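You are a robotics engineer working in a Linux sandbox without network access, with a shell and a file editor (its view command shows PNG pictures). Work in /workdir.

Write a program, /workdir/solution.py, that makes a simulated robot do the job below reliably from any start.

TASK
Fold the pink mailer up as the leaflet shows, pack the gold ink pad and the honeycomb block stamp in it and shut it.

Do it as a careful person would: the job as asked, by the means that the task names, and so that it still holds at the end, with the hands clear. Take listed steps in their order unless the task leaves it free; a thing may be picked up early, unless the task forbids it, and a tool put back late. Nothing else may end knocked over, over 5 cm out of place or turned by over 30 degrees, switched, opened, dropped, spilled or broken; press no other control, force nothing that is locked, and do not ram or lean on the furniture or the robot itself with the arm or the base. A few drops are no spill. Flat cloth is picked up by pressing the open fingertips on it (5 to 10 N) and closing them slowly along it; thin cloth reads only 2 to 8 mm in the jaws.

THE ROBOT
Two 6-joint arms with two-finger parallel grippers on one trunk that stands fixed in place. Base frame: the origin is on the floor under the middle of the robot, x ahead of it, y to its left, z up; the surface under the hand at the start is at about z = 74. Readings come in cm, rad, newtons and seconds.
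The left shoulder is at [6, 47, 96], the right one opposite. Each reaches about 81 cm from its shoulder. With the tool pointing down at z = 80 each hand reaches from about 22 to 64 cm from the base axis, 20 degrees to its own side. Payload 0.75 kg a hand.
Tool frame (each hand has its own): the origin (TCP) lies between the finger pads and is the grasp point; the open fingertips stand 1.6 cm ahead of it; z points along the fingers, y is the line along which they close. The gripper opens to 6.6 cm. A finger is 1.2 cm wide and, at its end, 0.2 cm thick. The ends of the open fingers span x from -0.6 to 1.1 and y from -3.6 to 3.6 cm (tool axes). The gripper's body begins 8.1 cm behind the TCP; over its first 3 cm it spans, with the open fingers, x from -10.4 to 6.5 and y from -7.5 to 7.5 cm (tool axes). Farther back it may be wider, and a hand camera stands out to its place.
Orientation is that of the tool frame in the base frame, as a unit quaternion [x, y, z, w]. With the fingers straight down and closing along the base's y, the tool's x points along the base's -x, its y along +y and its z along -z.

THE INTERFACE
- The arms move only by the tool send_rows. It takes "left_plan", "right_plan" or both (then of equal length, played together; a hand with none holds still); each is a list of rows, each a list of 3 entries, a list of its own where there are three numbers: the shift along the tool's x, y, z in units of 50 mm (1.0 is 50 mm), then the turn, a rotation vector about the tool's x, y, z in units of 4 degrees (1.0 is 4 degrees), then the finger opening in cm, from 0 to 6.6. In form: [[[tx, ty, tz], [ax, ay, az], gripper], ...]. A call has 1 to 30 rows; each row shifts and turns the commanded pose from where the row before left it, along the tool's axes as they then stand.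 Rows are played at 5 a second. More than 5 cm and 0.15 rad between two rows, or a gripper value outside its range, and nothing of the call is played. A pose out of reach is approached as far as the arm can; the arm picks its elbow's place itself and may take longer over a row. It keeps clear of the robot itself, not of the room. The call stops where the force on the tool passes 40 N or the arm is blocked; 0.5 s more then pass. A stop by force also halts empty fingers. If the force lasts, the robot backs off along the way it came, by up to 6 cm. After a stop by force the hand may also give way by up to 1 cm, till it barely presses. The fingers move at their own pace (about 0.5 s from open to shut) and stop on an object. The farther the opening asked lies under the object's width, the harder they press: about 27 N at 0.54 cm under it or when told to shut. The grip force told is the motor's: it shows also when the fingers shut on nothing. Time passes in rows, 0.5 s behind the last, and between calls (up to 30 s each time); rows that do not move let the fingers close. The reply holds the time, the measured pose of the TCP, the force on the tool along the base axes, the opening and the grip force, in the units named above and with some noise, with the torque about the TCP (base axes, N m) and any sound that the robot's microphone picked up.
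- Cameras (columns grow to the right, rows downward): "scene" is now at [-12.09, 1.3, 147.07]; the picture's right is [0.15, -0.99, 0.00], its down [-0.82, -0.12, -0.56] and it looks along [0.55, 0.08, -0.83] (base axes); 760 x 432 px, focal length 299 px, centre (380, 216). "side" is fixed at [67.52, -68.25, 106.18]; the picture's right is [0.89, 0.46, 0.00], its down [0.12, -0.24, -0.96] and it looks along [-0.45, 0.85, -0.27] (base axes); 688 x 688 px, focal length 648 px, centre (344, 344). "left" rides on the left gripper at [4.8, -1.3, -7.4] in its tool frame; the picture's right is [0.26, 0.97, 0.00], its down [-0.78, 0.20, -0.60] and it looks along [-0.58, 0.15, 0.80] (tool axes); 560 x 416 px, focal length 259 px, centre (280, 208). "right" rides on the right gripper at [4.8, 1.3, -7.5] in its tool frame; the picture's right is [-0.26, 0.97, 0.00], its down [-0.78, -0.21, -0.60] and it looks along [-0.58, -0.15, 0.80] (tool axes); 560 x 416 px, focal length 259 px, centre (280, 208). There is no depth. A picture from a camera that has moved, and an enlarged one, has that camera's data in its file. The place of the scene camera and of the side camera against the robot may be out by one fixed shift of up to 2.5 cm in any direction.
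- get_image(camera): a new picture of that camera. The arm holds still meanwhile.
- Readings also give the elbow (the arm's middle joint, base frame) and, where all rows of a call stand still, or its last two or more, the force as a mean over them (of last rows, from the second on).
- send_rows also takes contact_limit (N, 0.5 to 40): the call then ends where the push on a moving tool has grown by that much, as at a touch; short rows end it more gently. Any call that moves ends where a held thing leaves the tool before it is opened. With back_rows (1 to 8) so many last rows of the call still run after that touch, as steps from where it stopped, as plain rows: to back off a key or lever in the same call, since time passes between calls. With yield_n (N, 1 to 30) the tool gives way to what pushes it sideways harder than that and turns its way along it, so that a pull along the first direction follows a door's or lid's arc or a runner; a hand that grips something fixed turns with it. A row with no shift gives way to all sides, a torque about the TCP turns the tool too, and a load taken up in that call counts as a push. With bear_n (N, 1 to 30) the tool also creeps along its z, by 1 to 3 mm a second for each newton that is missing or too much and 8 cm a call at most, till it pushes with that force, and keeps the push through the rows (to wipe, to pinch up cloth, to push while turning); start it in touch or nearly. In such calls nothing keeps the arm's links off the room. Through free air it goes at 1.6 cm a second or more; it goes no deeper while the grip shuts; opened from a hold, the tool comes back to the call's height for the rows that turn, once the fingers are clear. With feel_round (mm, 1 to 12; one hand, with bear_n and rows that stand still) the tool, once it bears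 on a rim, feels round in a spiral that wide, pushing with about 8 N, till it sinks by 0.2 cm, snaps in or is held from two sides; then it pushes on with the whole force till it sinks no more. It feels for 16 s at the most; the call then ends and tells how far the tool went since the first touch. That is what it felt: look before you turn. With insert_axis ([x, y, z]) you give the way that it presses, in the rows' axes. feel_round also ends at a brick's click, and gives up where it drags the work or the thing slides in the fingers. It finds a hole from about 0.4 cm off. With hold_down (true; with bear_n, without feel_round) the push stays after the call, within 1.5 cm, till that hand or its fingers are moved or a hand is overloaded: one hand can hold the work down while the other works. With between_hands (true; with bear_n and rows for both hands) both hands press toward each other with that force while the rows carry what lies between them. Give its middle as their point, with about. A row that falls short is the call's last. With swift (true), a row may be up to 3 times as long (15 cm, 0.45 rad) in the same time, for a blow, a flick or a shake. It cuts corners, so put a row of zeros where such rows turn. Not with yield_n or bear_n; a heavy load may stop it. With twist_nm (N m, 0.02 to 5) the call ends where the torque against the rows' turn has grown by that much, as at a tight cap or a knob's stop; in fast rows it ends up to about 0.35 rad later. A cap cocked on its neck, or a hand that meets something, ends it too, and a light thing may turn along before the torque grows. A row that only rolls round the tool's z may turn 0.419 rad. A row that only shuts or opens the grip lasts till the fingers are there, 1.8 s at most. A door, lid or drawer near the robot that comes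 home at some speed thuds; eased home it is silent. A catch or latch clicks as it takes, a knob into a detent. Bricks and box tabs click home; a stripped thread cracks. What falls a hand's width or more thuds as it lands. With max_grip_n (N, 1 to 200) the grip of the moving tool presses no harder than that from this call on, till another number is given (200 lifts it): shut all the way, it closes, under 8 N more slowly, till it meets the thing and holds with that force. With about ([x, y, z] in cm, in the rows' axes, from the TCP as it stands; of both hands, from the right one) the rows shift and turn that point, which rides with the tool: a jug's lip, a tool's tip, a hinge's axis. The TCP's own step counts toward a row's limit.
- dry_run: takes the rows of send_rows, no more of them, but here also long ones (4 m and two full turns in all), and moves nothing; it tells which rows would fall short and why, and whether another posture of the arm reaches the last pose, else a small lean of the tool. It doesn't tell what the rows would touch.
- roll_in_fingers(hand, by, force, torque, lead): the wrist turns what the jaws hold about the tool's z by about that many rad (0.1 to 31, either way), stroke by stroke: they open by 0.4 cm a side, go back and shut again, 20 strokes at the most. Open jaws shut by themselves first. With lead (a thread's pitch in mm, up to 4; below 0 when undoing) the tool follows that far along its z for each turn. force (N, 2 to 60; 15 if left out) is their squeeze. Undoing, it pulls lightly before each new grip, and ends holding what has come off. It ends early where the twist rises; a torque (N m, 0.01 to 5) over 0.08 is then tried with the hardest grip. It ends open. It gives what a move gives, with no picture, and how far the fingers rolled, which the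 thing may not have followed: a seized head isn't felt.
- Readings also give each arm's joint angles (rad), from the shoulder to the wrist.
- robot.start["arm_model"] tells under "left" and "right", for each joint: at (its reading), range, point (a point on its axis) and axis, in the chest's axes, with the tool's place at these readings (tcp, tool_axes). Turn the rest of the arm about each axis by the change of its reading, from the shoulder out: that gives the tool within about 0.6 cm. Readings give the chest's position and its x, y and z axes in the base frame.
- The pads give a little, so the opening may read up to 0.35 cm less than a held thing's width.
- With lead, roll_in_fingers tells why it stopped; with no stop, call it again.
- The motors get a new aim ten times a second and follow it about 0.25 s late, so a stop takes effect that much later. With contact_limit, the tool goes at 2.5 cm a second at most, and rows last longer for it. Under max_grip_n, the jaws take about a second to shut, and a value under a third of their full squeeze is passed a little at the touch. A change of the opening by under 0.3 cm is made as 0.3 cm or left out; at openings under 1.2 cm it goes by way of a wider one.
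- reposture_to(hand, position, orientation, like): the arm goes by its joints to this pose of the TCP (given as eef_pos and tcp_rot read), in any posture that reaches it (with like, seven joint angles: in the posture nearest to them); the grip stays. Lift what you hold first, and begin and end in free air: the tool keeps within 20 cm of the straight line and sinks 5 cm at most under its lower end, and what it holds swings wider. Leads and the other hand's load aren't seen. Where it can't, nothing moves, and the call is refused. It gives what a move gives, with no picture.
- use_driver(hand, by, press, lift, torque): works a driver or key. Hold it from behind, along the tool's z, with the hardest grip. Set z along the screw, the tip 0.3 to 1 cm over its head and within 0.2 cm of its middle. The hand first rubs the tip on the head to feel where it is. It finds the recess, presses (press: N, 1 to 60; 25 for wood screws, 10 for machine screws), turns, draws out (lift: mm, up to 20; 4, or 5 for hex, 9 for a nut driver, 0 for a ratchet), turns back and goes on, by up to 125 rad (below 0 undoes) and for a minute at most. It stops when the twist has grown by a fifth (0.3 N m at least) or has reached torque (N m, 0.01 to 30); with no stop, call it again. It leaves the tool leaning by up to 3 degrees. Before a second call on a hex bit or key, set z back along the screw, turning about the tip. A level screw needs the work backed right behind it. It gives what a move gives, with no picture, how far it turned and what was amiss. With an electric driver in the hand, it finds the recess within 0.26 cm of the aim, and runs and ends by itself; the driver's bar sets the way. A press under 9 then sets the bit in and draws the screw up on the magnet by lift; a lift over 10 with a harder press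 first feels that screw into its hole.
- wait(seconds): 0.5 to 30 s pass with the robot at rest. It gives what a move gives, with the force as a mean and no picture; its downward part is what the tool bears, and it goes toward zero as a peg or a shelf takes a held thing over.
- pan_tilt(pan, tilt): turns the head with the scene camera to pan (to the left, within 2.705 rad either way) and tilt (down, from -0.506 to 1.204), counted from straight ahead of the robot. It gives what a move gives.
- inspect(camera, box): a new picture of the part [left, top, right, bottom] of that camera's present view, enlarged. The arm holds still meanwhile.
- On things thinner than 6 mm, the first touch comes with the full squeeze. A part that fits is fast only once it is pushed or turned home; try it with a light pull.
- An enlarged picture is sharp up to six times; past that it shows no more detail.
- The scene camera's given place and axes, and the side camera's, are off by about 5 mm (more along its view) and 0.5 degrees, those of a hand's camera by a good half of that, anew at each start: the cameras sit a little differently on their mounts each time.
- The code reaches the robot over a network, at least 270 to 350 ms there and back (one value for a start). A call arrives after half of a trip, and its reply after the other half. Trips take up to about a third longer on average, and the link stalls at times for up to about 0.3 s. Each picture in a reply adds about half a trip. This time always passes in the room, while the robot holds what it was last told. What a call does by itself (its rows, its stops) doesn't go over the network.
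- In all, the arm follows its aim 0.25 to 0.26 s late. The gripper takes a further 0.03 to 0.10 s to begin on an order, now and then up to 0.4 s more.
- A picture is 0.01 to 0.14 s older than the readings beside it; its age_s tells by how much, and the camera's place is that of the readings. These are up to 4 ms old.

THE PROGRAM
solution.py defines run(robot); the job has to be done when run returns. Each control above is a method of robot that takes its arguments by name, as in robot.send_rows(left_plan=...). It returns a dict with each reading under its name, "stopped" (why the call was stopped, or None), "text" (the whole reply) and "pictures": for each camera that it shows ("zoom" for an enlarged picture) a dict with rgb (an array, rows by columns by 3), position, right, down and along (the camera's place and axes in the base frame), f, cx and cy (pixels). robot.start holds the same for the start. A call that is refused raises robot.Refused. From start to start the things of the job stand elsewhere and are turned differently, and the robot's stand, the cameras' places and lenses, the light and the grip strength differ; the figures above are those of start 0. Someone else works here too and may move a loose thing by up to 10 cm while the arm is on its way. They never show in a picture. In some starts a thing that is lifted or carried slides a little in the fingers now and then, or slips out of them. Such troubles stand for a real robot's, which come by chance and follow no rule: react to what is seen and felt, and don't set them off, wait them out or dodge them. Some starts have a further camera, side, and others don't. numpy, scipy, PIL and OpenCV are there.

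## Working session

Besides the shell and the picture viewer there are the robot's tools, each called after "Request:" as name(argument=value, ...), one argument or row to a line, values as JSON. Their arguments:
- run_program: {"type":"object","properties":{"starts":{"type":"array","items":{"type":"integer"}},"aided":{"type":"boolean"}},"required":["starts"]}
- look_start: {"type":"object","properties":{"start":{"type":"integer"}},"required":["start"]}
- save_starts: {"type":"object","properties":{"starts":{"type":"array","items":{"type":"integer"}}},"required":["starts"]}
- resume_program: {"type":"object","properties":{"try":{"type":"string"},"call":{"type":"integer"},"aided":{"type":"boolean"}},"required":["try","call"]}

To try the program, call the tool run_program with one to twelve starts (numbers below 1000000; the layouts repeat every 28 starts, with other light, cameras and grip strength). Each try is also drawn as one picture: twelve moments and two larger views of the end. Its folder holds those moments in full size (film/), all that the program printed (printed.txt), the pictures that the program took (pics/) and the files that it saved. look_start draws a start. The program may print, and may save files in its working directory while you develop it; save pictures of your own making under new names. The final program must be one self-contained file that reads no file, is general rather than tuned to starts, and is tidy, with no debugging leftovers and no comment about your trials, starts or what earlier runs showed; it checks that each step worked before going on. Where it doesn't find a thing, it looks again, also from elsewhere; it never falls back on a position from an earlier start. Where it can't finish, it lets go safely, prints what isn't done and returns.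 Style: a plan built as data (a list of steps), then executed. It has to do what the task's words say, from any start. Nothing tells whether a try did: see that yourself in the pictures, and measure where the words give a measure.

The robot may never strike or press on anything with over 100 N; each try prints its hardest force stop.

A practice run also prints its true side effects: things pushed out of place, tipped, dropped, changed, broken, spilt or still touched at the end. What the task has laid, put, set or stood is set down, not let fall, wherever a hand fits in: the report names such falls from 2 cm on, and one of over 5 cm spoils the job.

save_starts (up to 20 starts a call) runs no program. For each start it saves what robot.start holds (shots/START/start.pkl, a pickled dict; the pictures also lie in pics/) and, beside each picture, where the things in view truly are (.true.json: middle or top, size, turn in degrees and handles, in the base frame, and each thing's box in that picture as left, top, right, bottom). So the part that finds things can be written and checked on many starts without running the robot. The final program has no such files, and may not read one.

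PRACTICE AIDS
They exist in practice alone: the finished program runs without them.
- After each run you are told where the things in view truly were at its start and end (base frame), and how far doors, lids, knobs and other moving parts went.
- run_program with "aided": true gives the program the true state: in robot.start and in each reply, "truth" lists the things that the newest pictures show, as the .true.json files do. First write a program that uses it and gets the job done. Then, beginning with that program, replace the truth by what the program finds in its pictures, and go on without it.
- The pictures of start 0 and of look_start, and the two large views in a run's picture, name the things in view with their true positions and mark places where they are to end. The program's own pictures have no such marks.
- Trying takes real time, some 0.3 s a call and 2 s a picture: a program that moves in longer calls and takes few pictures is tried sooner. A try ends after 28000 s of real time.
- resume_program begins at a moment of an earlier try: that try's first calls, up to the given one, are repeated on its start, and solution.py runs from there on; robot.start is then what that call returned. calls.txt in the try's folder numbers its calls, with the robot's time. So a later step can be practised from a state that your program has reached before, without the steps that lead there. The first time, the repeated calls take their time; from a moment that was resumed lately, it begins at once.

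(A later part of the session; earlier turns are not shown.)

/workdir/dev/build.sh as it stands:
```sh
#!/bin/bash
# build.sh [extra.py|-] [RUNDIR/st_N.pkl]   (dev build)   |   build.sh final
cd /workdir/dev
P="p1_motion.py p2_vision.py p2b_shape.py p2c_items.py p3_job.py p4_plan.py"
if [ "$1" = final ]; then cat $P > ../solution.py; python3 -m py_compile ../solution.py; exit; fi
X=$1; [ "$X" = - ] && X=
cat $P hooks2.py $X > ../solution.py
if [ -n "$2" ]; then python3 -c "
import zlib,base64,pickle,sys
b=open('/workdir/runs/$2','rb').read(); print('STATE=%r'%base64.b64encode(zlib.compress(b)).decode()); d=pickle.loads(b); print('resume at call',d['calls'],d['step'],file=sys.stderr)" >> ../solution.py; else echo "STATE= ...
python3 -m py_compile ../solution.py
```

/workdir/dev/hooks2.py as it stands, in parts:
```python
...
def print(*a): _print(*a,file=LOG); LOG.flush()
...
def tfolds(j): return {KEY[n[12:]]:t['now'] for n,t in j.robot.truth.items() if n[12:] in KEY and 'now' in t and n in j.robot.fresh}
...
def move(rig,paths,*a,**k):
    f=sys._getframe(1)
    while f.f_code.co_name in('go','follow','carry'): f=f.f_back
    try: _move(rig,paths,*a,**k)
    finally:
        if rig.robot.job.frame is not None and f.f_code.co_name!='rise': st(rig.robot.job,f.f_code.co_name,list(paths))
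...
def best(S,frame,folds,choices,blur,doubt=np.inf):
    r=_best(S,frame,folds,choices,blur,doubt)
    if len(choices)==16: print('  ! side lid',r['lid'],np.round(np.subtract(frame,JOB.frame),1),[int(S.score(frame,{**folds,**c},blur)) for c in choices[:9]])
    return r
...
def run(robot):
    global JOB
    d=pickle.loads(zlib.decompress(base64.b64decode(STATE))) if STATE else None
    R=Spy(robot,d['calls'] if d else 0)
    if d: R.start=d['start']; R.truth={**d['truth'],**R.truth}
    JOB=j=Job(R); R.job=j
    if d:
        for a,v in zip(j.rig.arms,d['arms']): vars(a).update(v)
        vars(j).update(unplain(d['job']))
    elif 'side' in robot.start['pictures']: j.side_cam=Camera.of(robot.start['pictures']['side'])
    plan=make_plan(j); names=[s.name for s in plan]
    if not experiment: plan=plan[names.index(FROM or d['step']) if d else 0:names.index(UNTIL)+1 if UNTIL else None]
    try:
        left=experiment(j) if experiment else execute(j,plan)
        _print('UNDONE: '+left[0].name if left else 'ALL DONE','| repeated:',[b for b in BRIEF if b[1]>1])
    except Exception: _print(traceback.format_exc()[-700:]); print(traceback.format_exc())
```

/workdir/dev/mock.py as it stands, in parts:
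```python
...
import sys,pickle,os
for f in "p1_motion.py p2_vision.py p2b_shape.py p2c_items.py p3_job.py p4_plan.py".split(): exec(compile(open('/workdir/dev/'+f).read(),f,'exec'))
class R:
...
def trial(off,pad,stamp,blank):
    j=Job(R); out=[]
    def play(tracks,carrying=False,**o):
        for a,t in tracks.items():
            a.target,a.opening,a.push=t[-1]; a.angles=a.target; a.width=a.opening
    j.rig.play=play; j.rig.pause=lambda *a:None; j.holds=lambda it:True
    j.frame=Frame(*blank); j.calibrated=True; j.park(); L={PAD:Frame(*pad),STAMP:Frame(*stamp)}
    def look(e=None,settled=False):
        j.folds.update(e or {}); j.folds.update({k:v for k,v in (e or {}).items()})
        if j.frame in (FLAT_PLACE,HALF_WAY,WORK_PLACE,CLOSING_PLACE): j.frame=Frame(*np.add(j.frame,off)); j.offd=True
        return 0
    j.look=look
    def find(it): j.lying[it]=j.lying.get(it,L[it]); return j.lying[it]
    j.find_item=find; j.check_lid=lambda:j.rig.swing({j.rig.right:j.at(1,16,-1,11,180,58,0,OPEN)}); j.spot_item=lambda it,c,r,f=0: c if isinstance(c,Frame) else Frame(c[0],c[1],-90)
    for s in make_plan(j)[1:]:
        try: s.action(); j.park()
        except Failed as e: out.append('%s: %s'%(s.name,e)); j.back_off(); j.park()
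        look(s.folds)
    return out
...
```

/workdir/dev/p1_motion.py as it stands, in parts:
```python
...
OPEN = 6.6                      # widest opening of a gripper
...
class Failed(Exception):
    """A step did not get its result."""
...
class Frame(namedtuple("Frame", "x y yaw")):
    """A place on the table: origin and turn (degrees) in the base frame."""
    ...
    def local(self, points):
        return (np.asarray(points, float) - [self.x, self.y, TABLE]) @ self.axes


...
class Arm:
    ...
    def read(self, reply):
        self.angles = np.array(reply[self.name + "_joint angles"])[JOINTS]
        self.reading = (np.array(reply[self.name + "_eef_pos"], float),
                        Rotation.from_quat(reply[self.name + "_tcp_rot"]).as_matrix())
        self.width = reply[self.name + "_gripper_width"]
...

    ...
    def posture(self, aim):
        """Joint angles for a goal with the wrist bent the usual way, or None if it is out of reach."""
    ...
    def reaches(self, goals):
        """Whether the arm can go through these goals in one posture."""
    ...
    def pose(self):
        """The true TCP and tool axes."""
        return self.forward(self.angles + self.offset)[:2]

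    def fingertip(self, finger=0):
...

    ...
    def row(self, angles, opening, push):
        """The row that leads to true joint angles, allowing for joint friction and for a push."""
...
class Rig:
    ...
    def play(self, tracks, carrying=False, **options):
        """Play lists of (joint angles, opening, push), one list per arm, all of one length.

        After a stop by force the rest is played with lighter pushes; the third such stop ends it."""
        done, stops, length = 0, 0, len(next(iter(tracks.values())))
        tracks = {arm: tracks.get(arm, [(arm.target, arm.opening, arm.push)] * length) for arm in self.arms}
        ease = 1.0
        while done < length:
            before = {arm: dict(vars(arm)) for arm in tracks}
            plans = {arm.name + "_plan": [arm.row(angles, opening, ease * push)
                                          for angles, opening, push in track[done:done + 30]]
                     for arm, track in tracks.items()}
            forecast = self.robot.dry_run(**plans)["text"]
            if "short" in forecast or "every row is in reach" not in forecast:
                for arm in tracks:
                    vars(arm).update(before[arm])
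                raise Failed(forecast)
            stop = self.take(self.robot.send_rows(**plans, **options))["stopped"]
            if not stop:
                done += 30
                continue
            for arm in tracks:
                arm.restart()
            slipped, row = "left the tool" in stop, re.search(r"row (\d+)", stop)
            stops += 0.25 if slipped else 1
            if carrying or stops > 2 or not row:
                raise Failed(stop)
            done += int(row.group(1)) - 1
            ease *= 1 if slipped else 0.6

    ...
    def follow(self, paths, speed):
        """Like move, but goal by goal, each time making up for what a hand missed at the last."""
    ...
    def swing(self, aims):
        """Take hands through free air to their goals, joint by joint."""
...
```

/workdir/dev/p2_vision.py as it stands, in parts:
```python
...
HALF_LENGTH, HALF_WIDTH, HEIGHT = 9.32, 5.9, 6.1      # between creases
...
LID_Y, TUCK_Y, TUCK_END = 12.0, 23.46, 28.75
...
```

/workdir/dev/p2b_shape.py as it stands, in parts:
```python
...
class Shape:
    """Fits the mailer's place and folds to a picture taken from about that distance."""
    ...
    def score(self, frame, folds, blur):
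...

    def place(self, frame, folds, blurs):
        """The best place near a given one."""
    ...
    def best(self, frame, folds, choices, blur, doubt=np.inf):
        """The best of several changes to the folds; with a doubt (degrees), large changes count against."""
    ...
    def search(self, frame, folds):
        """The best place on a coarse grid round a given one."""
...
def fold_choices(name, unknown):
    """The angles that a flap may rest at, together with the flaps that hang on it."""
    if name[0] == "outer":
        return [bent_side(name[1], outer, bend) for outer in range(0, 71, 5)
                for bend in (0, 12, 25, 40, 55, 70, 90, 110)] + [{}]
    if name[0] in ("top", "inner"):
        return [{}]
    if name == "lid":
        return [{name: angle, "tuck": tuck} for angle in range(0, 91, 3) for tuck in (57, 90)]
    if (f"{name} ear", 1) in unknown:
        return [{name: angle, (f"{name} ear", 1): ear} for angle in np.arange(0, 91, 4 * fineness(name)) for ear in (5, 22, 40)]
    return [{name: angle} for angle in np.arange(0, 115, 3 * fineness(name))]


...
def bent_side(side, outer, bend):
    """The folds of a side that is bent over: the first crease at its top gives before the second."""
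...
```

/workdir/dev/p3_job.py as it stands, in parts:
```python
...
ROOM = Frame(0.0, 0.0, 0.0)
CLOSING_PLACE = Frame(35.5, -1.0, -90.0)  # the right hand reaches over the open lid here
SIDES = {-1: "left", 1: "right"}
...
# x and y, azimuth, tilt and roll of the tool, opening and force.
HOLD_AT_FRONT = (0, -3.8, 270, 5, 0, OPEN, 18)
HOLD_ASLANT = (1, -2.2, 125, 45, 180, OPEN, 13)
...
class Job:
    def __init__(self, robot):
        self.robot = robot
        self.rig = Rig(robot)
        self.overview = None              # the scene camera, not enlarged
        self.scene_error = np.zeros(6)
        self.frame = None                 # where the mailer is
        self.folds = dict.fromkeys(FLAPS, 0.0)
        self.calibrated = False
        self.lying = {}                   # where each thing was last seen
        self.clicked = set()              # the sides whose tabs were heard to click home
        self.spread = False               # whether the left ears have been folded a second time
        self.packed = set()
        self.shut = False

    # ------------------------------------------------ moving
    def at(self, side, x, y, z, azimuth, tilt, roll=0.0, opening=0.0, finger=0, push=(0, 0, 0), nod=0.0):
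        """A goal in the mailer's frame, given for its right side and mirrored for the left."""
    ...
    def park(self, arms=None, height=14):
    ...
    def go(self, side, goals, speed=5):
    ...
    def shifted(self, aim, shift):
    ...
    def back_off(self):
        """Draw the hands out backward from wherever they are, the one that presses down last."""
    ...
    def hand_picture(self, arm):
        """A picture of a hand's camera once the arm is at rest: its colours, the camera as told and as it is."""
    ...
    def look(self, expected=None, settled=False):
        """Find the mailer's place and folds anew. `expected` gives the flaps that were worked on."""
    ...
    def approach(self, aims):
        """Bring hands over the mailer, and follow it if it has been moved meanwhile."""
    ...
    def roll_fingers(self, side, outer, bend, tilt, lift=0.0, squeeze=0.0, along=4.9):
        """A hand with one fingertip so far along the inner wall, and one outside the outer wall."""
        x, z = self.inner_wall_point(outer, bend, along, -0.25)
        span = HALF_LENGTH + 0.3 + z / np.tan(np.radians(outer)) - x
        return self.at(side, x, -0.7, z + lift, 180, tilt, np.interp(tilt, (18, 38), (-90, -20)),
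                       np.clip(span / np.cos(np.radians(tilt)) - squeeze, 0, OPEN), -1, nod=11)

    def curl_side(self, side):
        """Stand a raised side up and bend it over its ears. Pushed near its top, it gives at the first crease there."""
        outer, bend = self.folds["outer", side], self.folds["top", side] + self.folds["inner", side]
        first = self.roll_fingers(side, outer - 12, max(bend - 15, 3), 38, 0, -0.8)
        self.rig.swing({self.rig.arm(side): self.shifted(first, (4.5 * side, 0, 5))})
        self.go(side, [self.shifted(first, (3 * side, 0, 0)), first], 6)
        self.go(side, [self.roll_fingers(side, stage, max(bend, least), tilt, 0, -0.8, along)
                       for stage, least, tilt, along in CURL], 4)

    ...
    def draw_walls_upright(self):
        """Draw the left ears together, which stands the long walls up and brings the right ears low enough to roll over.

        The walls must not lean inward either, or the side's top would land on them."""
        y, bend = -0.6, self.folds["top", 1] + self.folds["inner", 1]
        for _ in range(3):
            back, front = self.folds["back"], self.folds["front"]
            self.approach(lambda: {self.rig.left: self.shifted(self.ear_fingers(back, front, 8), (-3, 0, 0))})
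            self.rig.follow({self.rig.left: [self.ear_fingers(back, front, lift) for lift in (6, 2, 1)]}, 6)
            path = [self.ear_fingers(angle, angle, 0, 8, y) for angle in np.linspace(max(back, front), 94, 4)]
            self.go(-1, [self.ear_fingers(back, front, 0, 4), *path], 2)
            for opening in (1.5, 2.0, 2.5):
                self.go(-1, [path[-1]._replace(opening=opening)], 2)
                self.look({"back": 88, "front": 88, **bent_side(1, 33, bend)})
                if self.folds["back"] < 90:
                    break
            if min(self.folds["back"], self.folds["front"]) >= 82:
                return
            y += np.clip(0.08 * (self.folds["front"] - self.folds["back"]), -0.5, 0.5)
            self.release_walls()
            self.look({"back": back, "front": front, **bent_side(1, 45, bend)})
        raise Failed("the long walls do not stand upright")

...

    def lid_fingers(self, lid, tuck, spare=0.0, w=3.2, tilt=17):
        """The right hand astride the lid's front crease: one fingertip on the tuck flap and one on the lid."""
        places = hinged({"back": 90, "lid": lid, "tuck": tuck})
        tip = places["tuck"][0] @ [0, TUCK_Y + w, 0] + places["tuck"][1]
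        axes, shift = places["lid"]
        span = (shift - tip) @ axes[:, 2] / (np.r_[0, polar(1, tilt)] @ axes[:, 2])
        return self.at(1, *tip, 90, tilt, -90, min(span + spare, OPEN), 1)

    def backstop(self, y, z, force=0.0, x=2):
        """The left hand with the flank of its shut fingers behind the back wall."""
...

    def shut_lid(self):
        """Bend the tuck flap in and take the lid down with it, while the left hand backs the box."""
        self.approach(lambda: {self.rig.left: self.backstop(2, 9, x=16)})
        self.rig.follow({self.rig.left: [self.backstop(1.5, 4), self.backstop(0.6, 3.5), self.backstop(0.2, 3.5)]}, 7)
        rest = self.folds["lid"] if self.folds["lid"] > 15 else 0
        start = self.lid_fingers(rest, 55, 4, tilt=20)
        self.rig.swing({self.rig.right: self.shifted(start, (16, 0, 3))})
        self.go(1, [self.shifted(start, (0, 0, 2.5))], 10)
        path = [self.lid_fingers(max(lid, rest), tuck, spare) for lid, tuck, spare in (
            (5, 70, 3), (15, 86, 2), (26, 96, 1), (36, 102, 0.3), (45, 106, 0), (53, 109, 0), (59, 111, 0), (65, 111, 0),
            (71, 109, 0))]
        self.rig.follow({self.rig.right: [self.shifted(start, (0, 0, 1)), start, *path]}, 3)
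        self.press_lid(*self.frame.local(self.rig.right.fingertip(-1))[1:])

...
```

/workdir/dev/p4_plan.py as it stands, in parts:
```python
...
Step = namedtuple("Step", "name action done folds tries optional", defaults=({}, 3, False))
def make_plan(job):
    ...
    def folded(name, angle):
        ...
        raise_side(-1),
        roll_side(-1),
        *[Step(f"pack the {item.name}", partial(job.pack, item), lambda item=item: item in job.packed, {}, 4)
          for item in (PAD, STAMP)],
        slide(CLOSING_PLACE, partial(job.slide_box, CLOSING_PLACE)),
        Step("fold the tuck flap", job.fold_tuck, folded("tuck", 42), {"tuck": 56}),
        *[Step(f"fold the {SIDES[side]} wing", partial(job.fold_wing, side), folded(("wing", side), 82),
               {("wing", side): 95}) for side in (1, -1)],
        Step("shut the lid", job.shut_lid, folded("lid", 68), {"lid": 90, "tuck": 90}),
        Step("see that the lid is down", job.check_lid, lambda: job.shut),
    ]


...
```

```bash
cd /workdir/dev; ./s.sh 079_start0 136 150 | cut -c1-190;  ./s.sh 079_start0 455 514 | cut -c1-150; grep "Could" ../runs/079_start8/dev.txt | head -1 | cut -c1-600;  ./s.sh 079_start8 176 190 | cut -c1-150
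```

```text
LOOK 139 q0.29 [25 13.4 -63.5] err [0 0 -0]
STEP 139 slide the mailer to x = 27
LOOK 142 q0.27 [25 13.4 -63.5] err [0 0 -0]
144 square_blank | | 25.9 13.5 74.2 -64 t0 l[-11.7 9.2 0.7] e[0.3 0.2 0.1] F[-12 -6 32] w0.00 r[11.6 8.4 0.5] e[-0.4 -0.5 -0.1] F[0 1 8] w0.00
![146] stopped in row 1 (left hand): the force on the tool passed its limit at 50 N (the readings are from after the stop); the commanded pose is now the measured one
148 drag | | 25.9 13.5 74.2 -64 t0 l[-11.6 9.4 0.8] e[0.1 0.1 0.1] F[0 -2 8] w0.00 r[11.7 8.4 0.6] e[0 0 -0] F[0 1 7] w0.00
150 drag | | 25.9 13.5 74.1 -64 t0 l[-11.6 9.3 0.7] e[0.1 0.2 0.1] F[2 1 14] w0.00 r[11.6 8.4 0.5] e[0 -0.1 -0.1] F[2 -3 7] w0.00
458 pry | | 39.4 1.7 74.1 -93 t0 r[20.1 -0.1 0.3] e[-0.3 -0.1 0.2] F[7 -7 7] w5.00
460 pry | | 39.4 1.7 74.1 -93 t0 r[19.6 0 0.2] e[1.1 0.1 0.1] F[15 -10 15] w5.14
462 pry | Rout=2 | 39.4 1.7 74.1 -93 t0 r[19.4 0.1 0.7] e[0.9 0.1 -0.5] F[5 2 -4] w5.11
464 pry | Rtop=20 Rin=21 Rout=32 | 39.4 1.7 74.1 -93 t0 r[14.2 -0.1 9.4] e[0.2 -0.1 -0.3] F[2 0 -3] w5.00
466 pry | Rtop=6 Rin=8 Rout=10 | 39.4 1.7 74.1 -93 t0 r[21.7 -0.2 9.3] e[0.1 -0.2 -0.2] F[-5 6 -4] w5.00
LOOK 467 q0.36 [38.8 1.6 -92.8] err [0.2 0.1 0] Rout=8 Rtop=13 Rin=1
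471 raise_side | | 39.4 1.7 74.1 -93 t0 r[17.6 0 2.5] e[-0.3 0 0.1] F[5 -4 2] w5.00
473 raise_side | Rtop=15 Rin=15 Rout=94 Rfe=102 Rbe=99 F=72 B=62 | 39.4 1.7 74.1 -93 t0 r[4.9 0 10.4] e[0.3 0 -0] F[9 -6 1] w5.00
475 raise_side | Rtop=7 Rin=9 Rout=46 Rfe=76 | 39.4 1.7 74.1 -93 t0 r[19.1 -0.3 14.3] e[0.1 -0.3 -0.3] F[-5 6 -2] w5.00
LOOK 480 q0.47 [38.6 1.9 -93] err [0.1 0.2 0.2] Rout=45 Rtop=12 Rin=1
STEP 480 roll the right side over and lock it
LOOK 483 q0.47 [38.6 1.9 -93] err [0.1 0.1 0.2]
485 draw_walls_upright | Rbe=74 | 39.2 2.0 74.1 -93 t0 l[-7.4 0.5 12.4] e[-0.1 -0.2 -0.6] F[-3 -5 4] w6.59
487 draw_walls_upright | | 39.2 2.0 74.1 -93 t0 l[-7.4 0.5 9.1] e[-0.1 -0.3 -0.3] F[-3 -5 5] w6.59
489 draw_walls_upright | | 39.2 2.0 74.1 -93 t0 l[-7.3 0.6 8] e[-0.1 -0.3 -0.4] F[-2 -3 4] w6.59
491 draw_walls_upright | Rfe=80 F=90 Lbe=72 B=88 Lfe=77 | 39.3 2.0 74.1 -93 t0 l[-7.5 0.1 6.1] e[-0.2 0.6 0.8] F[-8 -8 26] w2.18
493 draw_walls_upright | F=92 Lbe=73 B=91 | 39.2 2.0 74.2 -93 t0 l[-7.4 0 5.7] e[-0.1 0.5 0.4] F[-4 -6 22] w1.26
LOOK 494 q0.39 [38.5 1.9 -93.4] err [0.1 0.2 -0.1] B=90 F=93 Rout=8 Rtop=9 Rin=1
496 draw_walls_upright | Rfe=78 F=90 B=88 | 39.2 2.0 74.1 -93 t0 l[-7.4 0.1 5.9] e[-0.1 0.6 0.6] F[-5 -4 24] w1.63
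LOOK 497 q0.47 [38.6 1.9 -93.3] err [0.1 0.1 -0] B=88 F=91 Rout=15 Rtop=12 Rin=1
![501] stopped in row 7 (right hand): the force on the tool passed its limit at 57 N (the readings are from after the stop); the commanded pose is now
![503] stopped in row 2 (right hand): the force on the tool passed its limit at 46 N (the readings are from after the stop); the commanded pose is now
![505] stopped in row 1 (right hand): the force on the tool passed its limit at 47 N (the readings are from after the stop); the commanded pose is now
505 curl_side | Rout=19 F=87 B=86 | 39.3 2.0 74.1 -94 t0 r[24.4 -3.1 1] e[0 0 0] F[2 0 5] w5.81
Could not roll the right side over and lock it: stopped in row 1 (right hand): the force on the tool passed its limit at 47 N (the readings are from a
507 back_off | Rfe=75 F=76 Lbe=63 Lfe=61 | 39.3 2.0 74.1 -94 t0 l[-16 -0.3 8.1] e[0.1 -0.2 -0.3] F[2 5 -6] w2.96
509 back_off | B=67 | 39.3 2.0 74.1 -94 t0 r[28.9 -4 9] e[0.2 -0.2 0.1] F[-3 5 -3] w6.59
LOOK 514 q0.42 [38.7 1.8 -93.2] err [0.1 0.1 0.1] Rout=18 Rtop=12 Rin=1 B=68 F=76 MIS Lfe 75/61
NOT DONE roll the right side over and lock it
STEP 514 roll the right side over and lock it
Could not lift the back wall: left hand would fall short: row 11 (row 11: the arm would meet the robot's body; short by 0.8 cm and 0.017 rad; no clear posture reaches the last pose from here; it does with the tool turned by [-0.157, 0.209, 0.017] rad about the base axes)
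LOOK 179 q0.29 [27.1 -0.4 -88.5] err [0 0 -0.1]
STEP 179 lift the back wall
LOOK 182 q0.20 [27.1 -0.4 -88.5] err [0 0.1 -0.1]
183 hold | | 27.0 -0.1 74.2 -89 t0 l[0 -3.7 12] e[0 0.1 -0] F[-11 -2 -1] w6.55
Could not lift the back wall: left hand would fall short: row 11 (row 11: the arm would meet the robot's body; short by 0.8 cm and 0.017 rad; no clear
185 back_off | | 27.0 -0.1 74.2 -89 t0 l[0.1 -2.7 20.5] e[0 0.3 -0.4] F[-2 0 -4] w6.55
LOOK 190 q0.29 [27.1 -0.4 -88.5] err [0 0 -0.1] B=0 Rbe=0
NOT DONE lift the back wall
STEP 190 lift the back wall
```

```bash
cd /workdir/dev; python3 - <<'E'
s=open('p3_job.py').read()
s=s.replace("span = HALF_LENGTH + 0.3 + z / np.tan(np.radians(outer)) - x","span = HALF_LENGTH + 0.3 + z / np.tan(np.radians(max(outer, 45))) - x")
s=s.replace("first = self.roll_fingers(side, outer - 12, max(bend - 15, 3), 38, 0, -0.8)","first = self.roll_fingers(side, max(outer - 12, 3), max(bend - 15, 3), 38, 0, -0.8)")
s=s.replace('''            for opening in (1.5, 2.0, 2.5):
                self.go(-1, [path[-1]._replace(opening=opening)], 2)
                self.look({"back": 88, "front": 88, **bent_side(1, 33, bend)})
                if self.folds["back"] < 90:
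                    break
''','''            opening = 2.0
            for _ in range(3):
                self.go(-1, [path[-1]._replace(opening=opening)], 2)
                self.look({"back": 88, "front": 88, **bent_side(1, 30, bend)})
                if self.folds["back"] >= 90:
                    opening += 0.5
                elif self.folds["back"] < 85 or self.folds["back"] < 88 and self.folds["front"] < 85:
                    opening -= 0.6
                else:
                    break
''')
s=s.replace("HOLD_AT_FRONT = (0, -3.8, 270, 5, 0, OPEN, 18)","HOLD_AT_FRONT = (0, -4.5, 270, 11, 0, OPEN, 18)")
s=s.replace("CLOSING_PLACE = Frame(35.5, -1.0, -90.0)","CLOSING_PLACE = Frame(35.0, -4.0, -90.0)")
s=s.replace('''        self.shut = False
''','''        self.lid = 0.0                    # how far the lid is down, as seen from the side
''')
s=s.replace('''tip = places["tuck"][0] @ [0, TUCK_Y + w, 0] + places["tuck"][1]''','''tip = places["tuck"][0] @ [-2.5, TUCK_Y + 3.2, 0] + places["tuck"][1]''')
s=s.replace("def lid_fingers(self, lid, tuck, spare=0.0, w=3.2, tilt=17):","def lid_fingers(self, lid, tuck, spare=0.0, tilt=17):")
a=s.index('    def shut_lid')
s=s[:a]+'''    def tuck_lid_in(self):
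        """Bend the tuck flap and take the lid down until the flap is inside, while the left hand backs the box."""
        def lower(stages):
            self.rig.follow({right: [self.lid_fingers(max(lid, self.lid), tuck, spare) for lid, tuck, spare in stages],
                             left: [self.backstop(0, 4.2, np.interp(tuck, (85, 105), (0, 4))) for _, tuck, _ in stages]}, 3)

        left, right = self.rig.arms
        self.approach(lambda: {left: self.backstop(2, 9, x=16)})
        self.rig.follow({left: [self.backstop(1.5, 4.5), self.backstop(0.6, 4.2), self.backstop(0.2, 4.2)]}, 7)
        start = self.lid_fingers(self.lid, 55, 4, tilt=20)
        self.rig.swing({right: self.shifted(start, (16, 0, 3))})
        self.go(1, [self.shifted(start, (0, 0, 2.5))], 10)
        self.rig.follow({right: [self.shifted(start, (0, 0, 1)), start]}, 3)
        lower([(5, 70, 3), (15, 86, 2), (26, 96, 1), (36, 102, 0.3), (45, 107, 0)])
        for more in (0, 6, 12):
            lower([(53, 111 + more, 0), (59, 113 + more, 0), (65, 113 + more, 0), (70, 110 + more, 0)])
            if right.pose()[0][2] < self.lid_fingers(70, 110 + more).position[2] + 0.9:
                return
            lower([(50, 108 + more, 0)])
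        raise Failed("the tuck flap lands on the front wall")

    def press_lid(self):
        """Press the lid down with the farther fingertip, which is over it."""
        def hand(y, z, force=0):
            return self.at(1, -2.5, y, z, 90, 17, -90, OPEN, -1, (0, 0, -force))

        _, y, z = self.frame.local(self.rig.right.fingertip(-1))
        self.go(1, [hand(y, z - 0.3, 2), hand(y - 0.4, 6.4, 10), hand(y - 0.4, 6.4, 12)], 3)
        self.go(1, [hand(y - 0.4, 9), hand(y - 0.4, 14)], 4)

    def measure_lid(self):
        """Look at the box from its side, where it shows if the lid stands ajar."""
        self.park()
        self.look({"lid": 90, "tuck": 90})
        self.rig.swing({self.rig.right: self.at(1, 16, -1, 11, 180, 58, 0, OPEN)})
        colours, _, camera = self.hand_picture(self.rig.right)
        shape = Shape(colours, camera, 27)
        choices = [{"lid": lid, "tuck": 90 if lid > 62 else 66} for lid in range(90, -1, -2)]
        frame = shape.place(self.frame, shape.best(self.frame, self.folds, choices, 3), (3, 1.5))
        self.folds = shape.best(frame, self.folds, choices, 1.5)
        self.lid = self.folds["lid"]

    def shut_lid(self):
        try:
            if self.lid > 62:
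                self.approach(lambda: {self.rig.right: self.at(1, -2.5, 0, 13, 90, 17, -90, OPEN, -1)})
            else:
                self.tuck_lid_in()
            self.press_lid()
        except Failed as trouble:
            print(f"Could not take the lid down: {trouble}")
            self.back_off()
        self.measure_lid()
'''
open('p3_job.py','w').write(s)
s=open('p4_plan.py').read()
s=s.replace('''        Step("shut the lid", job.shut_lid, folded("lid", 68), {"lid": 90, "tuck": 90}),
        Step("see that the lid is down", job.check_lid, lambda: job.shut),
''','''        Step("shut the lid", job.shut_lid, lambda: job.lid >= 86, {}, 5),
''')
open('p4_plan.py','w').write(s)
s=open('p2b_shape.py').read()
s=s.replace("for tuck in (57, 90)]","for tuck in (57, 68, 90)]")
open('p2b_shape.py','w').write(s)
s=open('hooks2.py').read()
s=s.replace("""    if len(choices)==16: print('  ! side lid',r['lid'],np.round(np.subtract(frame,JOB.frame),1),[int(S.score(frame,{**folds,**c},blur)) for c in choices[:9]])""","""    if len(choices)==46 and blur<2: print('  ! side lid',r['lid'],'true',tfolds(JOB).get('lid'),np.round(np.subtract(frame,JOB.frame),1),[int(S.score(frame,{**folds,**c},blur)) for c in choices[:5]+choices[18:26]])""")
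s=s.replace("while f.f_code.co_name in('go','follow','carry')","while f.f_code.co_name in('go','follow','carry','lower')")
s=s.replace("        _print('UNDONE: '+left[0].name if left else 'ALL DONE','| repeated:',[b for b in BRIEF if b[1]>1])","        _print('UNDONE: '+left[0].name if left else 'ALL DONE','| repeated:',[b for b in BRIEF if b[1]>1],'lid',j.robot.truth.get('pink mailer lid',{}).get('now'))")
open('hooks2.py','w').write(s)
s=open('mock.py').read()
s=s.replace("j.check_lid=lambda","j.measure_lid=lambda")
s=s.replace("    j.find_item=find;","    j.back_off=lambda:out.append('backoff'); j.find_item=find;")
open('mock.py','w').write(s)
E
python3 mock.py 1;  cat > x16.py <<'E'
def experiment(j):
    j.approach(lambda: {j.rig.left: j.at(-1,0,-4.5,12,270,11,0,OPEN)})
    arm=j.rig.left; play=j.rig.play
    for y,t in ((-3.8,5),(-4.5,11),(-4.8,14),(-4.5,8)):
      out=[]
      for f in (0,18,30,45,60):
        def fake(tracks,**o):
            before=dict(vars(arm)); rows=[arm.row(*x) for x in tracks[arm]][:30]; vars(arm).update(before)
            t=j.robot.dry_run(left_plan=rows)['text']; m=re.search(r'short by [\d.]+',t); out.append(m[0] if m else 'ok')
        j.rig.play=fake
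        j.rig.move({arm:[j.at(-1,0,y,2,270,t,0,OPEN),j.at(-1,0,y,0.4,270,t,0,OPEN,push=(0,0,-f))]},8)
      _print(y,t,out)
E
./build.sh x16.py 079_start8/st_179.pkl
```

```text
0 (0, 0, 0) []
1 (2, 0, 5) []
2 (-2, 0, -5) []
Could not take the lid down: the left hand cannot reach [46.  1. 79.]
3 (2, 2, -5) ['backoff']
4 (-2, -2, 5) []
5 (0, 2, 5) []
Could not take the lid down: the left hand cannot reach [44. -3. 79.]
6 (0, -2, -5) ['backoff']resume at call 179 lift the back wall
```

```bash
cd /workdir/dev; cat > t11.py <<'E'
exec(open('/workdir/dev/mock.py').read().split("def trial")[0])
j=Job(R); np.set_printoptions(precision=2,suppress=True)
for yaw in (-95,-90,-85,-80):
  for x in (33,35,37):
    out=[]
    for y in (-6,-4,-2,0,2):
        j.frame=Frame(x,y,yaw)
        l=j.rig.left.reaches([j.backstop(2,9,x=16),j.backstop(1.5,4.5),j.backstop(0,4.2)])
        r=j.rig.right.reaches([j.shifted(j.lid_fingers(0,55,4,20),(0,0,2.5)),j.lid_fingers(0,55,4,20),j.lid_fingers(5,70,3),j.lid_fingers(70,110)])
        out.append('L'*l+'-'*(1-l)+'R'*r+'-'*(1-r))
    print(yaw,x,*out)
j.frame=Frame(35,-2,-90); print(j.rig.left.posture(j.backstop(0,4.2)), j.rig.right.posture(j.shifted(j.lid_fingers(0,55,4,20),(0,0,2.5))))
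E
python3 t11.py
```

```text
-95 33 LR LR LR LR L-
-95 35 -R LR LR L- L-
-95 37 -R -R -R L- L-
-90 33 LR LR LR LR L-
-90 35 LR LR LR L- L-
-90 37 -R LR LR L- L-
-85 33 LR LR LR LR L-
-85 35 LR LR LR LR L-
-85 37 LR LR LR L- L-
-80 33 LR LR LR LR L-
-80 35 LR LR LR LR L-
-80 37 LR LR LR L- L-
[ 0.59  1.02  1.28  1.39  1.14 -2.06] [ 1.04  0.79  0.62 -0.3   1.55 -0.55]
```

Request:
resume_program(
  try="079_start8",
  call=179,
  aided=true,
)

```text
start 8: the program ran to its end; ended at 243 s after 23 calls; force stops 0; side effects: none; picture: runs/080_start8/film.png
truly, at the start (base frame, cm): pink mailer middle [26.8, -3.7, 74.1], turned -67.0 degrees; gold ink pad middle [40.4, 28.7, 74.9], turned 137.0 degrees; pink mailer inside top [27.1, -3.6, 74.3], turned -67.0 degrees; honeycomb block stamp middle [32.3, -35.8, 74.9], turned -11.0 degrees; pink mailer right inner wall middle [34.2, -21.3, 74.1], turned to 0.0 degrees (shut 90.0, open 0.0); pink mailer right wall top middle [32.9, -18.3, 74.1], turned to 0.0 degrees (shut 90.0, open 0.0); pink mailer right outer wall middle [31.6, -15.2, 74.1], turned to -0.0 degrees (shut 90.0, open 0.0); pink mailer right back ear middle [39.4, -11.0, 74.1], turned to 0.0 degrees (shut 90.0, open 0.0); pink mailer right front ear middle [23.1, -17.9, 74.1], turned to -0.0 degrees (shut 90.0, open 0.0); pink mailer right lid wing middle [47.3, -6.4, 74.1], turned to 0.0 degrees (shut 90.0, open 0.0); pink mailer left back ear middle [30.4, 10.4, 74.1], turned to 0.0 degrees (shut 90.0, open 0.0); pink mailer back wall middle [35.0, -0.3, 74.1], turned to -0.0 degrees (shut 90.0, open 0.0); pink mailer left lid wing middle [39.2, 12.8, 74.1], turned to 0.0 degrees (shut 90.0, open 0.0); pink mailer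 front wall middle [18.5, -7.2, 74.1], turned to 0.0 degrees (shut 90.0, open 0.0); pink mailer left outer wall middle [22.0, 7.7, 74.1], turned to -0.0 degrees (shut 90.0, open 0.0); pink mailer left wall top middle [20.6, 10.8, 74.1], turned to 0.0 degrees (shut 90.0, open 0.0)
truly, at the end (base frame, cm): pink mailer middle [27.0, -0.1, 74.2], turned -89.0 degrees; gold ink pad middle [35.8, 36.9, 74.9], turned 104.0 degrees; pink mailer inside top [27.4, -0.1, 74.3], turned -89.0 degrees; honeycomb block stamp middle [32.3, -35.8, 74.9], turned -11.0 degrees; pink mailer front wall middle [18.1, -0.3, 74.2], turned to -0.0 degrees (shut 90.0, open 0.0); pink mailer right front ear middle [18.5, -12.0, 74.2], turned to 0.0 degrees (shut 90.0, open 0.0); pink mailer left front ear middle [17.9, 11.3, 74.2], turned to 0.0 degrees (shut 90.0, open 0.0); pink mailer right outer wall middle [27.3, -12.5, 74.2], turned to 0.0 degrees (shut 90.0, open 0.0); pink mailer left outer wall middle [26.7, 12.3, 74.2], turned to 0.0 degrees (shut 90.0, open 0.0); pink mailer back wall middle [36.0, 0.1, 74.2], turned to -0.0 degrees (shut 90.0, open 0.0); pink mailer right wall top middle [27.4, -15.9, 74.2], turned to -0.0 degrees (shut 90.0, open 0.0); pink mailer left wall top middle [26.6, 15.6, 74.2], turned to -0.0 degrees (shut 90.0, open 0.0); pink mailer right back ear middle [36.1, -11.5, 74.2], turned to -0.0 degrees (shut 90.0, open 0.0); pink mailer left back ear middle [35.6, 11.7, 74.2], turned to 0.0 degrees (shut 90.0, open 0.0); pink mailer right inner wall middle [27.5, -19.2, 74.2], turned to -0.0 degrees (shut 90.0, open 0.0); pink mailer left inner wall middle [26.6, 19.0, 74.2], turned to -0.0 degrees (shut 90.0, open 0.0)
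truly, parts that move: pink mailer right inner wall turns from 90 (shut) to 0 (open) degrees: 0 at the start, 0 to 0 on the way, -0 at the end; pink mailer right wall top turns from 90 (shut) to 0 (open) degrees: 0 at the start, 0 to 0 on the way, -0 at the end; pink mailer right outer wall turns from 90 (shut) to 0 (open) degrees: -0 at the start, -0 to -0 on the way, 0 at the end; pink mailer right back ear turns from 90 (shut) to 0 (open) degrees: 0 at the start, -0.1 to 0 on the way, -0 at the end; pink mailer right front ear turns from 90 (shut) to 0 (open) degrees: -0 at the start, -0 to -0 on the way, 0 at the end; pink mailer right lid wing turns from 90 (shut) to 0 (open) degrees: 0 at the start, 0 to 0.1 on the way, 0.1 at the end; pink mailer left back ear turns from 90 (shut) to 0 (open) degrees: 0 at the start, -0.1 to 0 on the way, 0 at the end; pink mailer back wall turns from 90 (shut) to 0 (open) degrees: -0 at the start, -0 to -0 on the way, -0 at the end
-3.8 5 ['ok', 'short by 0.8', 'short by 0.5', 'short by 0.9', 'short by 0.8']
-4.5 11 ['ok', 'ok', 'short by 0.5', 'short by 0.9', 'short by 0.6']
-4.8 14 ['ok', 'ok', 'short by 0.9', 'short by 0.5', 'short by 0.3']
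-4.5 8 ['ok', 'ok', 'short by 1.0', 'short by 0.6', 'short by 0.8']
ALL DONE | repeated: [] lid -0.0
```

```bash
cd /workdir/dev; python3 - <<'E'
s=open('p3_job.py').read()
s=s.replace("CLOSING_PLACE = Frame(35.0, -4.0, -90.0)  # the right hand reaches over the open lid here","CLOSING_PLACE = Frame(34.0, -3.5, -88.0)  # both hands reach round the open lid here")
open('p3_job.py','w').write(s)
s=open('p1_motion.py').read()
s=s.replace('''                    vars(arm).update(before[arm])
                raise Failed(forecast)
''','''                    vars(arm).update(before[arm])
                if ease < 0.6:
                    raise Failed(forecast)
                ease *= 0.75
                continue
''')
s=s.replace('''        After a stop by force the rest is played with lighter pushes; the third such stop ends it."""''','''        Rows that would fall short, and the rest after a stop by force, are tried with lighter pushes."""''')
open('p1_motion.py','w').write(s)
E
python3 mock.py 1; cat > x17.py <<'E'
_mp=make_plan
def make_plan(j):
    j.lid=0.0
    p=_mp(j); return p[:-1]+[p[-5]._replace(name='again')]+p[-1:]
FROM='again'
E
./build.sh x17.py 079_start7/st_865.pkl; sed -i 's/^STATE=/STATE=/' ../solution.py
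```

```text
0 (0, 0, 0) []
1 (2, 0, 5) []
2 (-2, 0, -5) []
3 (2, 2, -5) []
4 (-2, -2, 5) []
5 (0, 2, 5) []
6 (0, -2, -5) []resume at call 865 shut the lid
```

Request:
resume_program(
  try="079_start7",
  call=865,
  aided=true,
)

```text
start 7: the program ran to its end; ended at 1494 s after 97 calls; force stops 0; side effects: none; picture: runs/081_start7/film.png
truly, at the start (base frame, cm): pink mailer middle [27.9, -4.4, 74.1], turned -123.0 degrees; gold ink pad middle [36.9, 23.7, 74.9], turned 60.0 degrees; pink mailer inside top [28.2, -4.6, 74.3], turned -123.0 degrees; honeycomb block stamp middle [39.4, -34.2, 74.9], turned 84.0 degrees; pink mailer left outer wall middle [34.7, 6.0, 74.1], turned to -0.0 degrees (shut 90.0, open 0.0); pink mailer left wall top middle [36.5, 8.8, 74.1], turned to 0.0 degrees (shut 90.0, open 0.0); pink mailer left inner wall middle [38.4, 11.6, 74.1], turned to 0.0 degrees (shut 90.0, open 0.0); pink mailer left front ear middle [26.9, 10.2, 74.1], turned to -0.0 degrees (shut 90.0, open 0.0); pink mailer left back ear middle [41.6, 0.5, 74.1], turned to 0.0 degrees (shut 90.0, open 0.0); pink mailer front wall middle [20.4, 0.5, 74.1], turned to 0.0 degrees (shut 90.0, open 0.0); pink mailer right lid wing middle [37.0, -22.9, 74.1], turned to 0.0 degrees (shut 90.0, open 0.0); pink mailer back wall middle [35.4, -9.3, 74.1], turned to -0.0 degrees (shut 90.0, open 0.0); pink mailer right back ear middle [28.9, -18.9, 74.1], turned to 0.0 degrees (shut 90.0, open 0.0); pink mailer lid middle [42.7, -14.1, 74.1], turned to -0.0 degrees (shut 90.0, open 0.0); pink mailer left lid wing middle [48.5, -5.5, 74.1], turned to 0.0 degrees (shut 90.0, open 0.0); pink mailer tuck flap middle [49.7, -18.8, 74.1], turned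 to -0.0 degrees (shut 90.0, open 0.0)
truly, at the end (base frame, cm): pink mailer middle [33.9, -4.1, 74.1], turned -84.0 degrees; gold ink pad middle [34.5, -0.6, 75.2], turned 96.0 degrees; pink mailer inside top [34.3, -4.1, 74.3], turned -84.0 degrees; honeycomb block stamp middle [35.2, -7.5, 75.2], turned 96.0 degrees; pink mailer right wall top middle [34.9, -13.1, 80.3], turned to 83.1 degrees (shut 90.0, open 0.0); pink mailer right front ear middle [31.6, -13.4, 77.1], turned to 89.5 degrees (shut 90.0, open 0.0); pink mailer right outer wall middle [34.9, -13.4, 77.2], turned to 89.6 degrees (shut 90.0, open 0.0); pink mailer right inner wall middle [34.8, -12.7, 77.3], turned to 96.2 degrees (shut 90.0, open 0.0); pink mailer right lid wing middle [34.8, -12.1, 77.8], turned to 95.7 degrees (shut 90.0, open 0.0); pink mailer right back ear middle [38.1, -12.8, 77.0], turned to 89.5 degrees (shut 90.0, open 0.0); napkin middle [58.0, 51.1, 76.7], its own corners [[47.9, 61.7, 78.5], [51.7, 48.0, 74.0], [67.2, 41.6, 74.8], [73.1, 49.7, 75.5]], 23% lying open; pink mailer left wall top middle [33.0, 4.8, 80.3], turned to 80.5 degrees (shut 90.0, open 0.0); pink mailer lid middle [34.0, -4.1, 80.0], turned to 91.4 degrees (shut 90.0, open 0.0); pink mailer left outer wall middle [32.9, 5.2, 77.2], turned to 89.6 degrees (shut 90.0, open 0.0); pink mailer front wall middle [28.0, -4.8, 77.2], turned to 89.3 degrees (shut 90.0, open 0.0); pink mailer tuck flap middle [28.3, -4.7, 77.1], turned to 88.1 degrees (shut 90.0, open 0.0)
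truly, parts that move: pink mailer left outer wall turns from 90 (shut) to 0 (open) degrees: -0 at the start, -0 to 90.4 on the way, 89.6 at the end; pink mailer left wall top turns from 90 (shut) to 0 (open) degrees: 0 at the start, 0 to 99.2 on the way, 80.5 at the end; pink mailer left inner wall turns from 90 (shut) to 0 (open) degrees: 0 at the start, -1.6 to 109.2 on the way, 98.8 at the end; pink mailer left front ear turns from 90 (shut) to 0 (open) degrees: -0 at the start, -17.4 to 152.1 on the way, 89.5 at the end; pink mailer left back ear turns from 90 (shut) to 0 (open) degrees: 0 at the start, -0.1 to 163.6 on the way, 89.5 at the end; pink mailer front wall turns from 90 (shut) to 0 (open) degrees: 0 at the start, 0 to 143.2 on the way, 89.3 at the end; pink mailer right lid wing turns from 90 (shut) to 0 (open) degrees: 0 at the start, -24.8 to 172 on the way, 95.7 at the end; pink mailer back wall turns from 90 (shut) to 0 (open) degrees: -0 at the start, -0 to 131.6 on the way, 90.9 at the end
ALL DONE | repeated: [['shut the lid', 2]] lid 91.4
```

```bash
cd /workdir/dev; cat > lidlog.sh <<'E'
grep -E "tuck_lid|press_lid|side lid|STEP.*(lid|again)|LOOK |Could" ../runs/$1/dev.txt | sed -n '/STEP.*shut/,$p' | sed -E 's/tuck_lid_in//; s/ +/ /g; s/ 74\.[0-9]//; s/t0 //; s/\[ /[/g; s/ w0.0[0-9]//; s/MISFIT.*//' | cut -c1-170 | tail -n +${2:-9}
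E
sh lidlog.sh 081_start7
```

```text
 909 | B=91 lid=12 tuck=90 | 34.0 -3.8 -86 r[-2.4 2.7 17.9] e[0.2 0.6 -0.1] F[-10 7 2] w5.29 l[-1.9 6.3 4.1] e[0.3 0. -0.2] F[7 6 -6]
 911 | lid=16 tuck=103 | 33.9 -3.9 -86 r[-2.3 0.5 16. ] e[0.3 0.8 0.2] F[-7 6 3] w4.39 l[-2.1 6. 4.1] e[0.1 -0.3 -0.3] F[7 8 -7]
 913 | lid=30 tuck=108 | 33.8 -3.8 -86 r[-2.6 -1.2 14. ] e[0.2 0.7 0.3] F[-6 5 4] w3.89 l[-1.9 6. 4.7] e[0.3 -0.5 0.3] F[-5 -7 2]
 915 | lid=42 | 33.8 -3.8 -86 r[-2.7 -2.3 12.6] e[0. 0.5 0.6] F[0 0 6] w3.67 l[-1.9 6. 4.6] e[0.4 -0.7 0.5] F[-3 -5 4]
 917 | lid=48 tuck=118 | 33.9 -3.8 -86 r[-2.7 -2.2 11.1] e[-0.2 0.2 0.4] F[-3 -1 6] w3.82 l[-1.7 6. 4.5] e[0.3 -0.3 0.3] F[4 7 -3]
 919 | lid=55 | 33.9 -3.8 -86 r[-2.7 -2.5 10. ] e[-0.3 0.1 0.7] F[0 -1 8] w4.20 l[-1.8 6. 4.6] e[0.4 -0.5 0.6] F[-3 -3 3]
 921 | lid=63 tuck=115 | 34.0 -3.9 -86 r[-2.7 -2.7 8.8] e[-0.4 -0.1 0.7] F[-2 -2 6] w4.56 l[-1.9 6. 4.3] e[0.4 -0.8 0.6] F[-7 -7 3]
 923 | lid=73 tuck=102 | 34.6 -3.9 -85 r[-2.5 -2.5 7.5] e[-0.3 -0.1 0.4] F[-2 -3 6] w5.46 l[-2.2 6.5 4.1] e[0.3 -0.5 0.5] F[-5 -3 3]
 925 press_lid | lid=69 tuck=104 | 34.6 -4.0 -84 r[-2.2 -2.2 7.5] e[0.3 1.2 2.1] F[2 1 37] w6.47
 927 press_lid | tuck=103 | 34.0 -4.1 -84 r[-2.3 -3.1 12.6] e[0.2 0.3 -0.4] F[0 1 -5] w6.59
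 LOOK 932 q0.41 [34.3 -4.1 -83.4] err [-0. 0. 0.4] lid=73 tuck=105 
 ! side lid 70 true 69.1 [0.2 0. 0. ] [-7, -16, -12, -12, -12, -23, -24, -25, -29, -33, -36, -40, -40]
 LOOK 941 q0.49 [34.5 -4.1 -83.5] err [0.1 0. 0.3] 
STEP 941 shut the lid
 946 press_lid | lid=92 tuck=88 | 34.0 -4.1 -84 r[-1.6 -3.2 5.3] e[0.8 0.1 -0.2] F[4 -3 17] w6.59
 948 press_lid | | 33.9 -4.1 -84 r[-2. -3. 12.6] e[0.5 0.3 -0.5] F[0 1 -4] w6.59
 LOOK 953 q0.48 [34.4 -4.1 -83.5] err [0.2 0.1 -0.1] lid=77 tuck=87 
 ! side lid 90 true 91.4 [0.1 0.1 -0.2] [11, 10, 8, -3, -9, -18, -19, -22, -21, -24, -28, -28, -30]
 LOOK 962 q0.51 [34.4 -4.1 -83.3] err [0.1 0. 0.1] 
```

```bash
cd /workdir/dev; python3 - <<'E'
s=open('p3_job.py').read()
s=s.replace('''        """Press the lid down with the farther fingertip, which is over it."""
        def hand(y, z, force=0):
            return self.at(1, -2.5, y, z, 90, 17, -90, OPEN, -1, (0, 0, -force))

        _, y, z = self.frame.local(self.rig.right.fingertip(-1))
        self.go(1, [hand(y, z - 0.3, 2), hand(y - 0.4, 6.4, 10), hand(y - 0.4, 6.4, 12)], 3)
        self.go(1, [hand(y - 0.4, 9), hand(y - 0.4, 14)], 4)
''','''        """Press the lid down with the farther fingertip, which is over it; the other keeps clear of the front wall."""
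        _, y, z = self.frame.local(self.rig.right.fingertip(-1))
        self.go(1, [self.lid_presser(y, z - 0.2, 2), self.lid_presser(y - 0.6, 6.4, 10), self.lid_presser(y - 0.6, 6.4, 12)], 3)
        self.go(1, [self.lid_presser(y - 0.6, 9), self.lid_presser(y - 0.6, 14)], 4)
''')
s=s.replace('''    def press_lid(self):''','''    def lid_presser(self, y, z, force=0.0):
        return self.at(1, -2.5, y, z, 90, -4, -90, OPEN, -1, (0, 0, -force))

    def press_lid(self):''')
s=s.replace("self.at(1, -2.5, 0, 13, 90, 17, -90, OPEN, -1)","self.lid_presser(-0.5, 13)")
open('p3_job.py','w').write(s)
E
python3 mock.py 1; ./build.sh x17.py 079_start6/st_909.pkl
```

```text
0 (0, 0, 0) []
1 (2, 0, 5) []
2 (-2, 0, -5) []
3 (2, 2, -5) []
4 (-2, -2, 5) []
5 (0, 2, 5) []
6 (0, -2, -5) []resume at call 909 shut the lid
```

Request:
resume_program(
  try="079_start6",
  call=909,
  aided=true,
)

```text
start 6: the program ran to its end; ended at 1364 s after 76 calls; force stops 0; side effects: none; picture: runs/082_start6/film.png
truly, at the start (base frame, cm): pink mailer middle [31.4, -5.1, 74.1], turned -81.0 degrees; gold ink pad middle [39.5, 25.4, 74.9], turned -138.0 degrees; pink mailer inside top [31.7, -5.0, 74.3], turned -81.0 degrees; honeycomb block stamp middle [42.8, -33.5, 74.9], turned 7.0 degrees; pink mailer right wall top middle [33.8, -20.7, 74.1], turned to 0.0 degrees (shut 90.0, open 0.0); pink mailer right outer wall middle [33.3, -17.3, 74.1], turned to -0.0 degrees (shut 90.0, open 0.0); pink mailer right back ear middle [41.9, -15.2, 74.1], turned to 0.0 degrees (shut 90.0, open 0.0); pink mailer right inner wall middle [34.3, -24.0, 74.1], turned to 0.0 degrees (shut 90.0, open 0.0); pink mailer left back ear middle [38.2, 7.8, 74.1], turned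 to 0.0 degrees (shut 90.0, open 0.0); pink mailer left outer wall middle [29.4, 7.1, 74.1], turned to -0.0 degrees (shut 90.0, open 0.0); pink mailer left wall top middle [28.9, 10.5, 74.1], turned to 0.0 degrees (shut 90.0, open 0.0); pink mailer left inner wall middle [28.4, 13.8, 74.1], turned to 0.0 degrees (shut 90.0, open 0.0); pink mailer right front ear middle [24.5, -17.9, 74.1], turned to -0.0 degrees (shut 90.0, open 0.0); pink mailer right lid wing middle [50.6, -12.6, 74.1], turned to 0.0 degrees (shut 90.0, open 0.0); pink mailer back wall middle [40.2, -3.7, 74.1], turned to -0.0 degrees (shut 90.0, open 0.0); pink mailer left lid wing middle [47.3, 8.0, 74.1], turned to 0.0 degrees (shut 90.0, open 0.0)
truly, at the end (base frame, cm): pink mailer middle [33.7, -3.3, 74.1], turned -86.0 degrees; gold ink pad middle [33.8, 0.1, 75.2], turned 94.0 degrees; pink mailer inside top [34.1, -3.3, 74.3], turned -86.0 degrees; honeycomb block stamp middle [34.3, -6.7, 75.2], turned 94.0 degrees; pink mailer right wall top middle [34.4, -12.3, 80.3], turned to 79.6 degrees (shut 90.0, open 0.0); pink mailer right front ear middle [31.1, -12.6, 77.1], turned to 89.5 degrees (shut 90.0, open 0.0); pink mailer right outer wall middle [34.5, -12.6, 77.2], turned to 89.6 degrees (shut 90.0, open 0.0); pink mailer right inner wall middle [34.4, -11.9, 77.4], turned to 99.6 degrees (shut 90.0, open 0.0); pink mailer right lid wing middle [34.4, -11.3, 77.8], turned to 93.5 degrees (shut 90.0, open 0.0); pink mailer right back ear middle [37.6, -12.0, 77.0], turned to 89.5 degrees (shut 90.0, open 0.0); pink mailer left wall top middle [33.0, 5.7, 80.3], turned to 80.5 degrees (shut 90.0, open 0.0); napkin middle [58.0, 51.1, 76.7], its own corners [[47.9, 61.7, 78.5],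 [51.7, 48.0, 74.0], [67.2, 41.6, 74.8], [73.1, 49.7, 75.5]], 23% lying open; pink mailer left outer wall middle [33.0, 6.0, 77.2], turned to 89.6 degrees (shut 90.0, open 0.0); pink mailer left front ear middle [29.7, 5.4, 77.1], turned to 89.5 degrees (shut 90.0, open 0.0); pink mailer left inner wall middle [33.1, 5.3, 77.4], turned to 98.8 degrees (shut 90.0, open 0.0); pink mailer left back ear middle [36.2, 5.9, 77.0], turned to 89.5 degrees (shut 90.0, open 0.0)
truly, parts that move: pink mailer right wall top turns from 90 (shut) to 0 (open) degrees: 0 at the start, 0 to 91.4 on the way, 79.6 at the end; pink mailer right outer wall turns from 90 (shut) to 0 (open) degrees: -0 at the start, -0.1 to 92.7 on the way, 89.6 at the end; pink mailer right back ear turns from 90 (shut) to 0 (open) degrees: 0 at the start, -15.5 to 139.7 on the way, 89.5 at the end; pink mailer right inner wall turns from 90 (shut) to 0 (open) degrees: 0 at the start, 0 to 112.8 on the way, 99.6 at the end; pink mailer left back ear turns from 90 (shut) to 0 (open) degrees: 0 at the start, -0.1 to 160.4 on the way, 89.5 at the end; pink mailer left outer wall turns from 90 (shut) to 0 (open) degrees: -0 at the start, -0 to 90.4 on the way, 89.6 at the end; pink mailer left wall top turns from 90 (shut) to 0 (open) degrees: 0 at the start, 0 to 92.6 on the way, 80.5 at the end; pink mailer left inner wall turns from 90 (shut) to 0 (open) degrees: 0 at the start, 0 to 110.4 on the way, 98.8 at the end
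ALL DONE | repeated: [] lid 91.1
```

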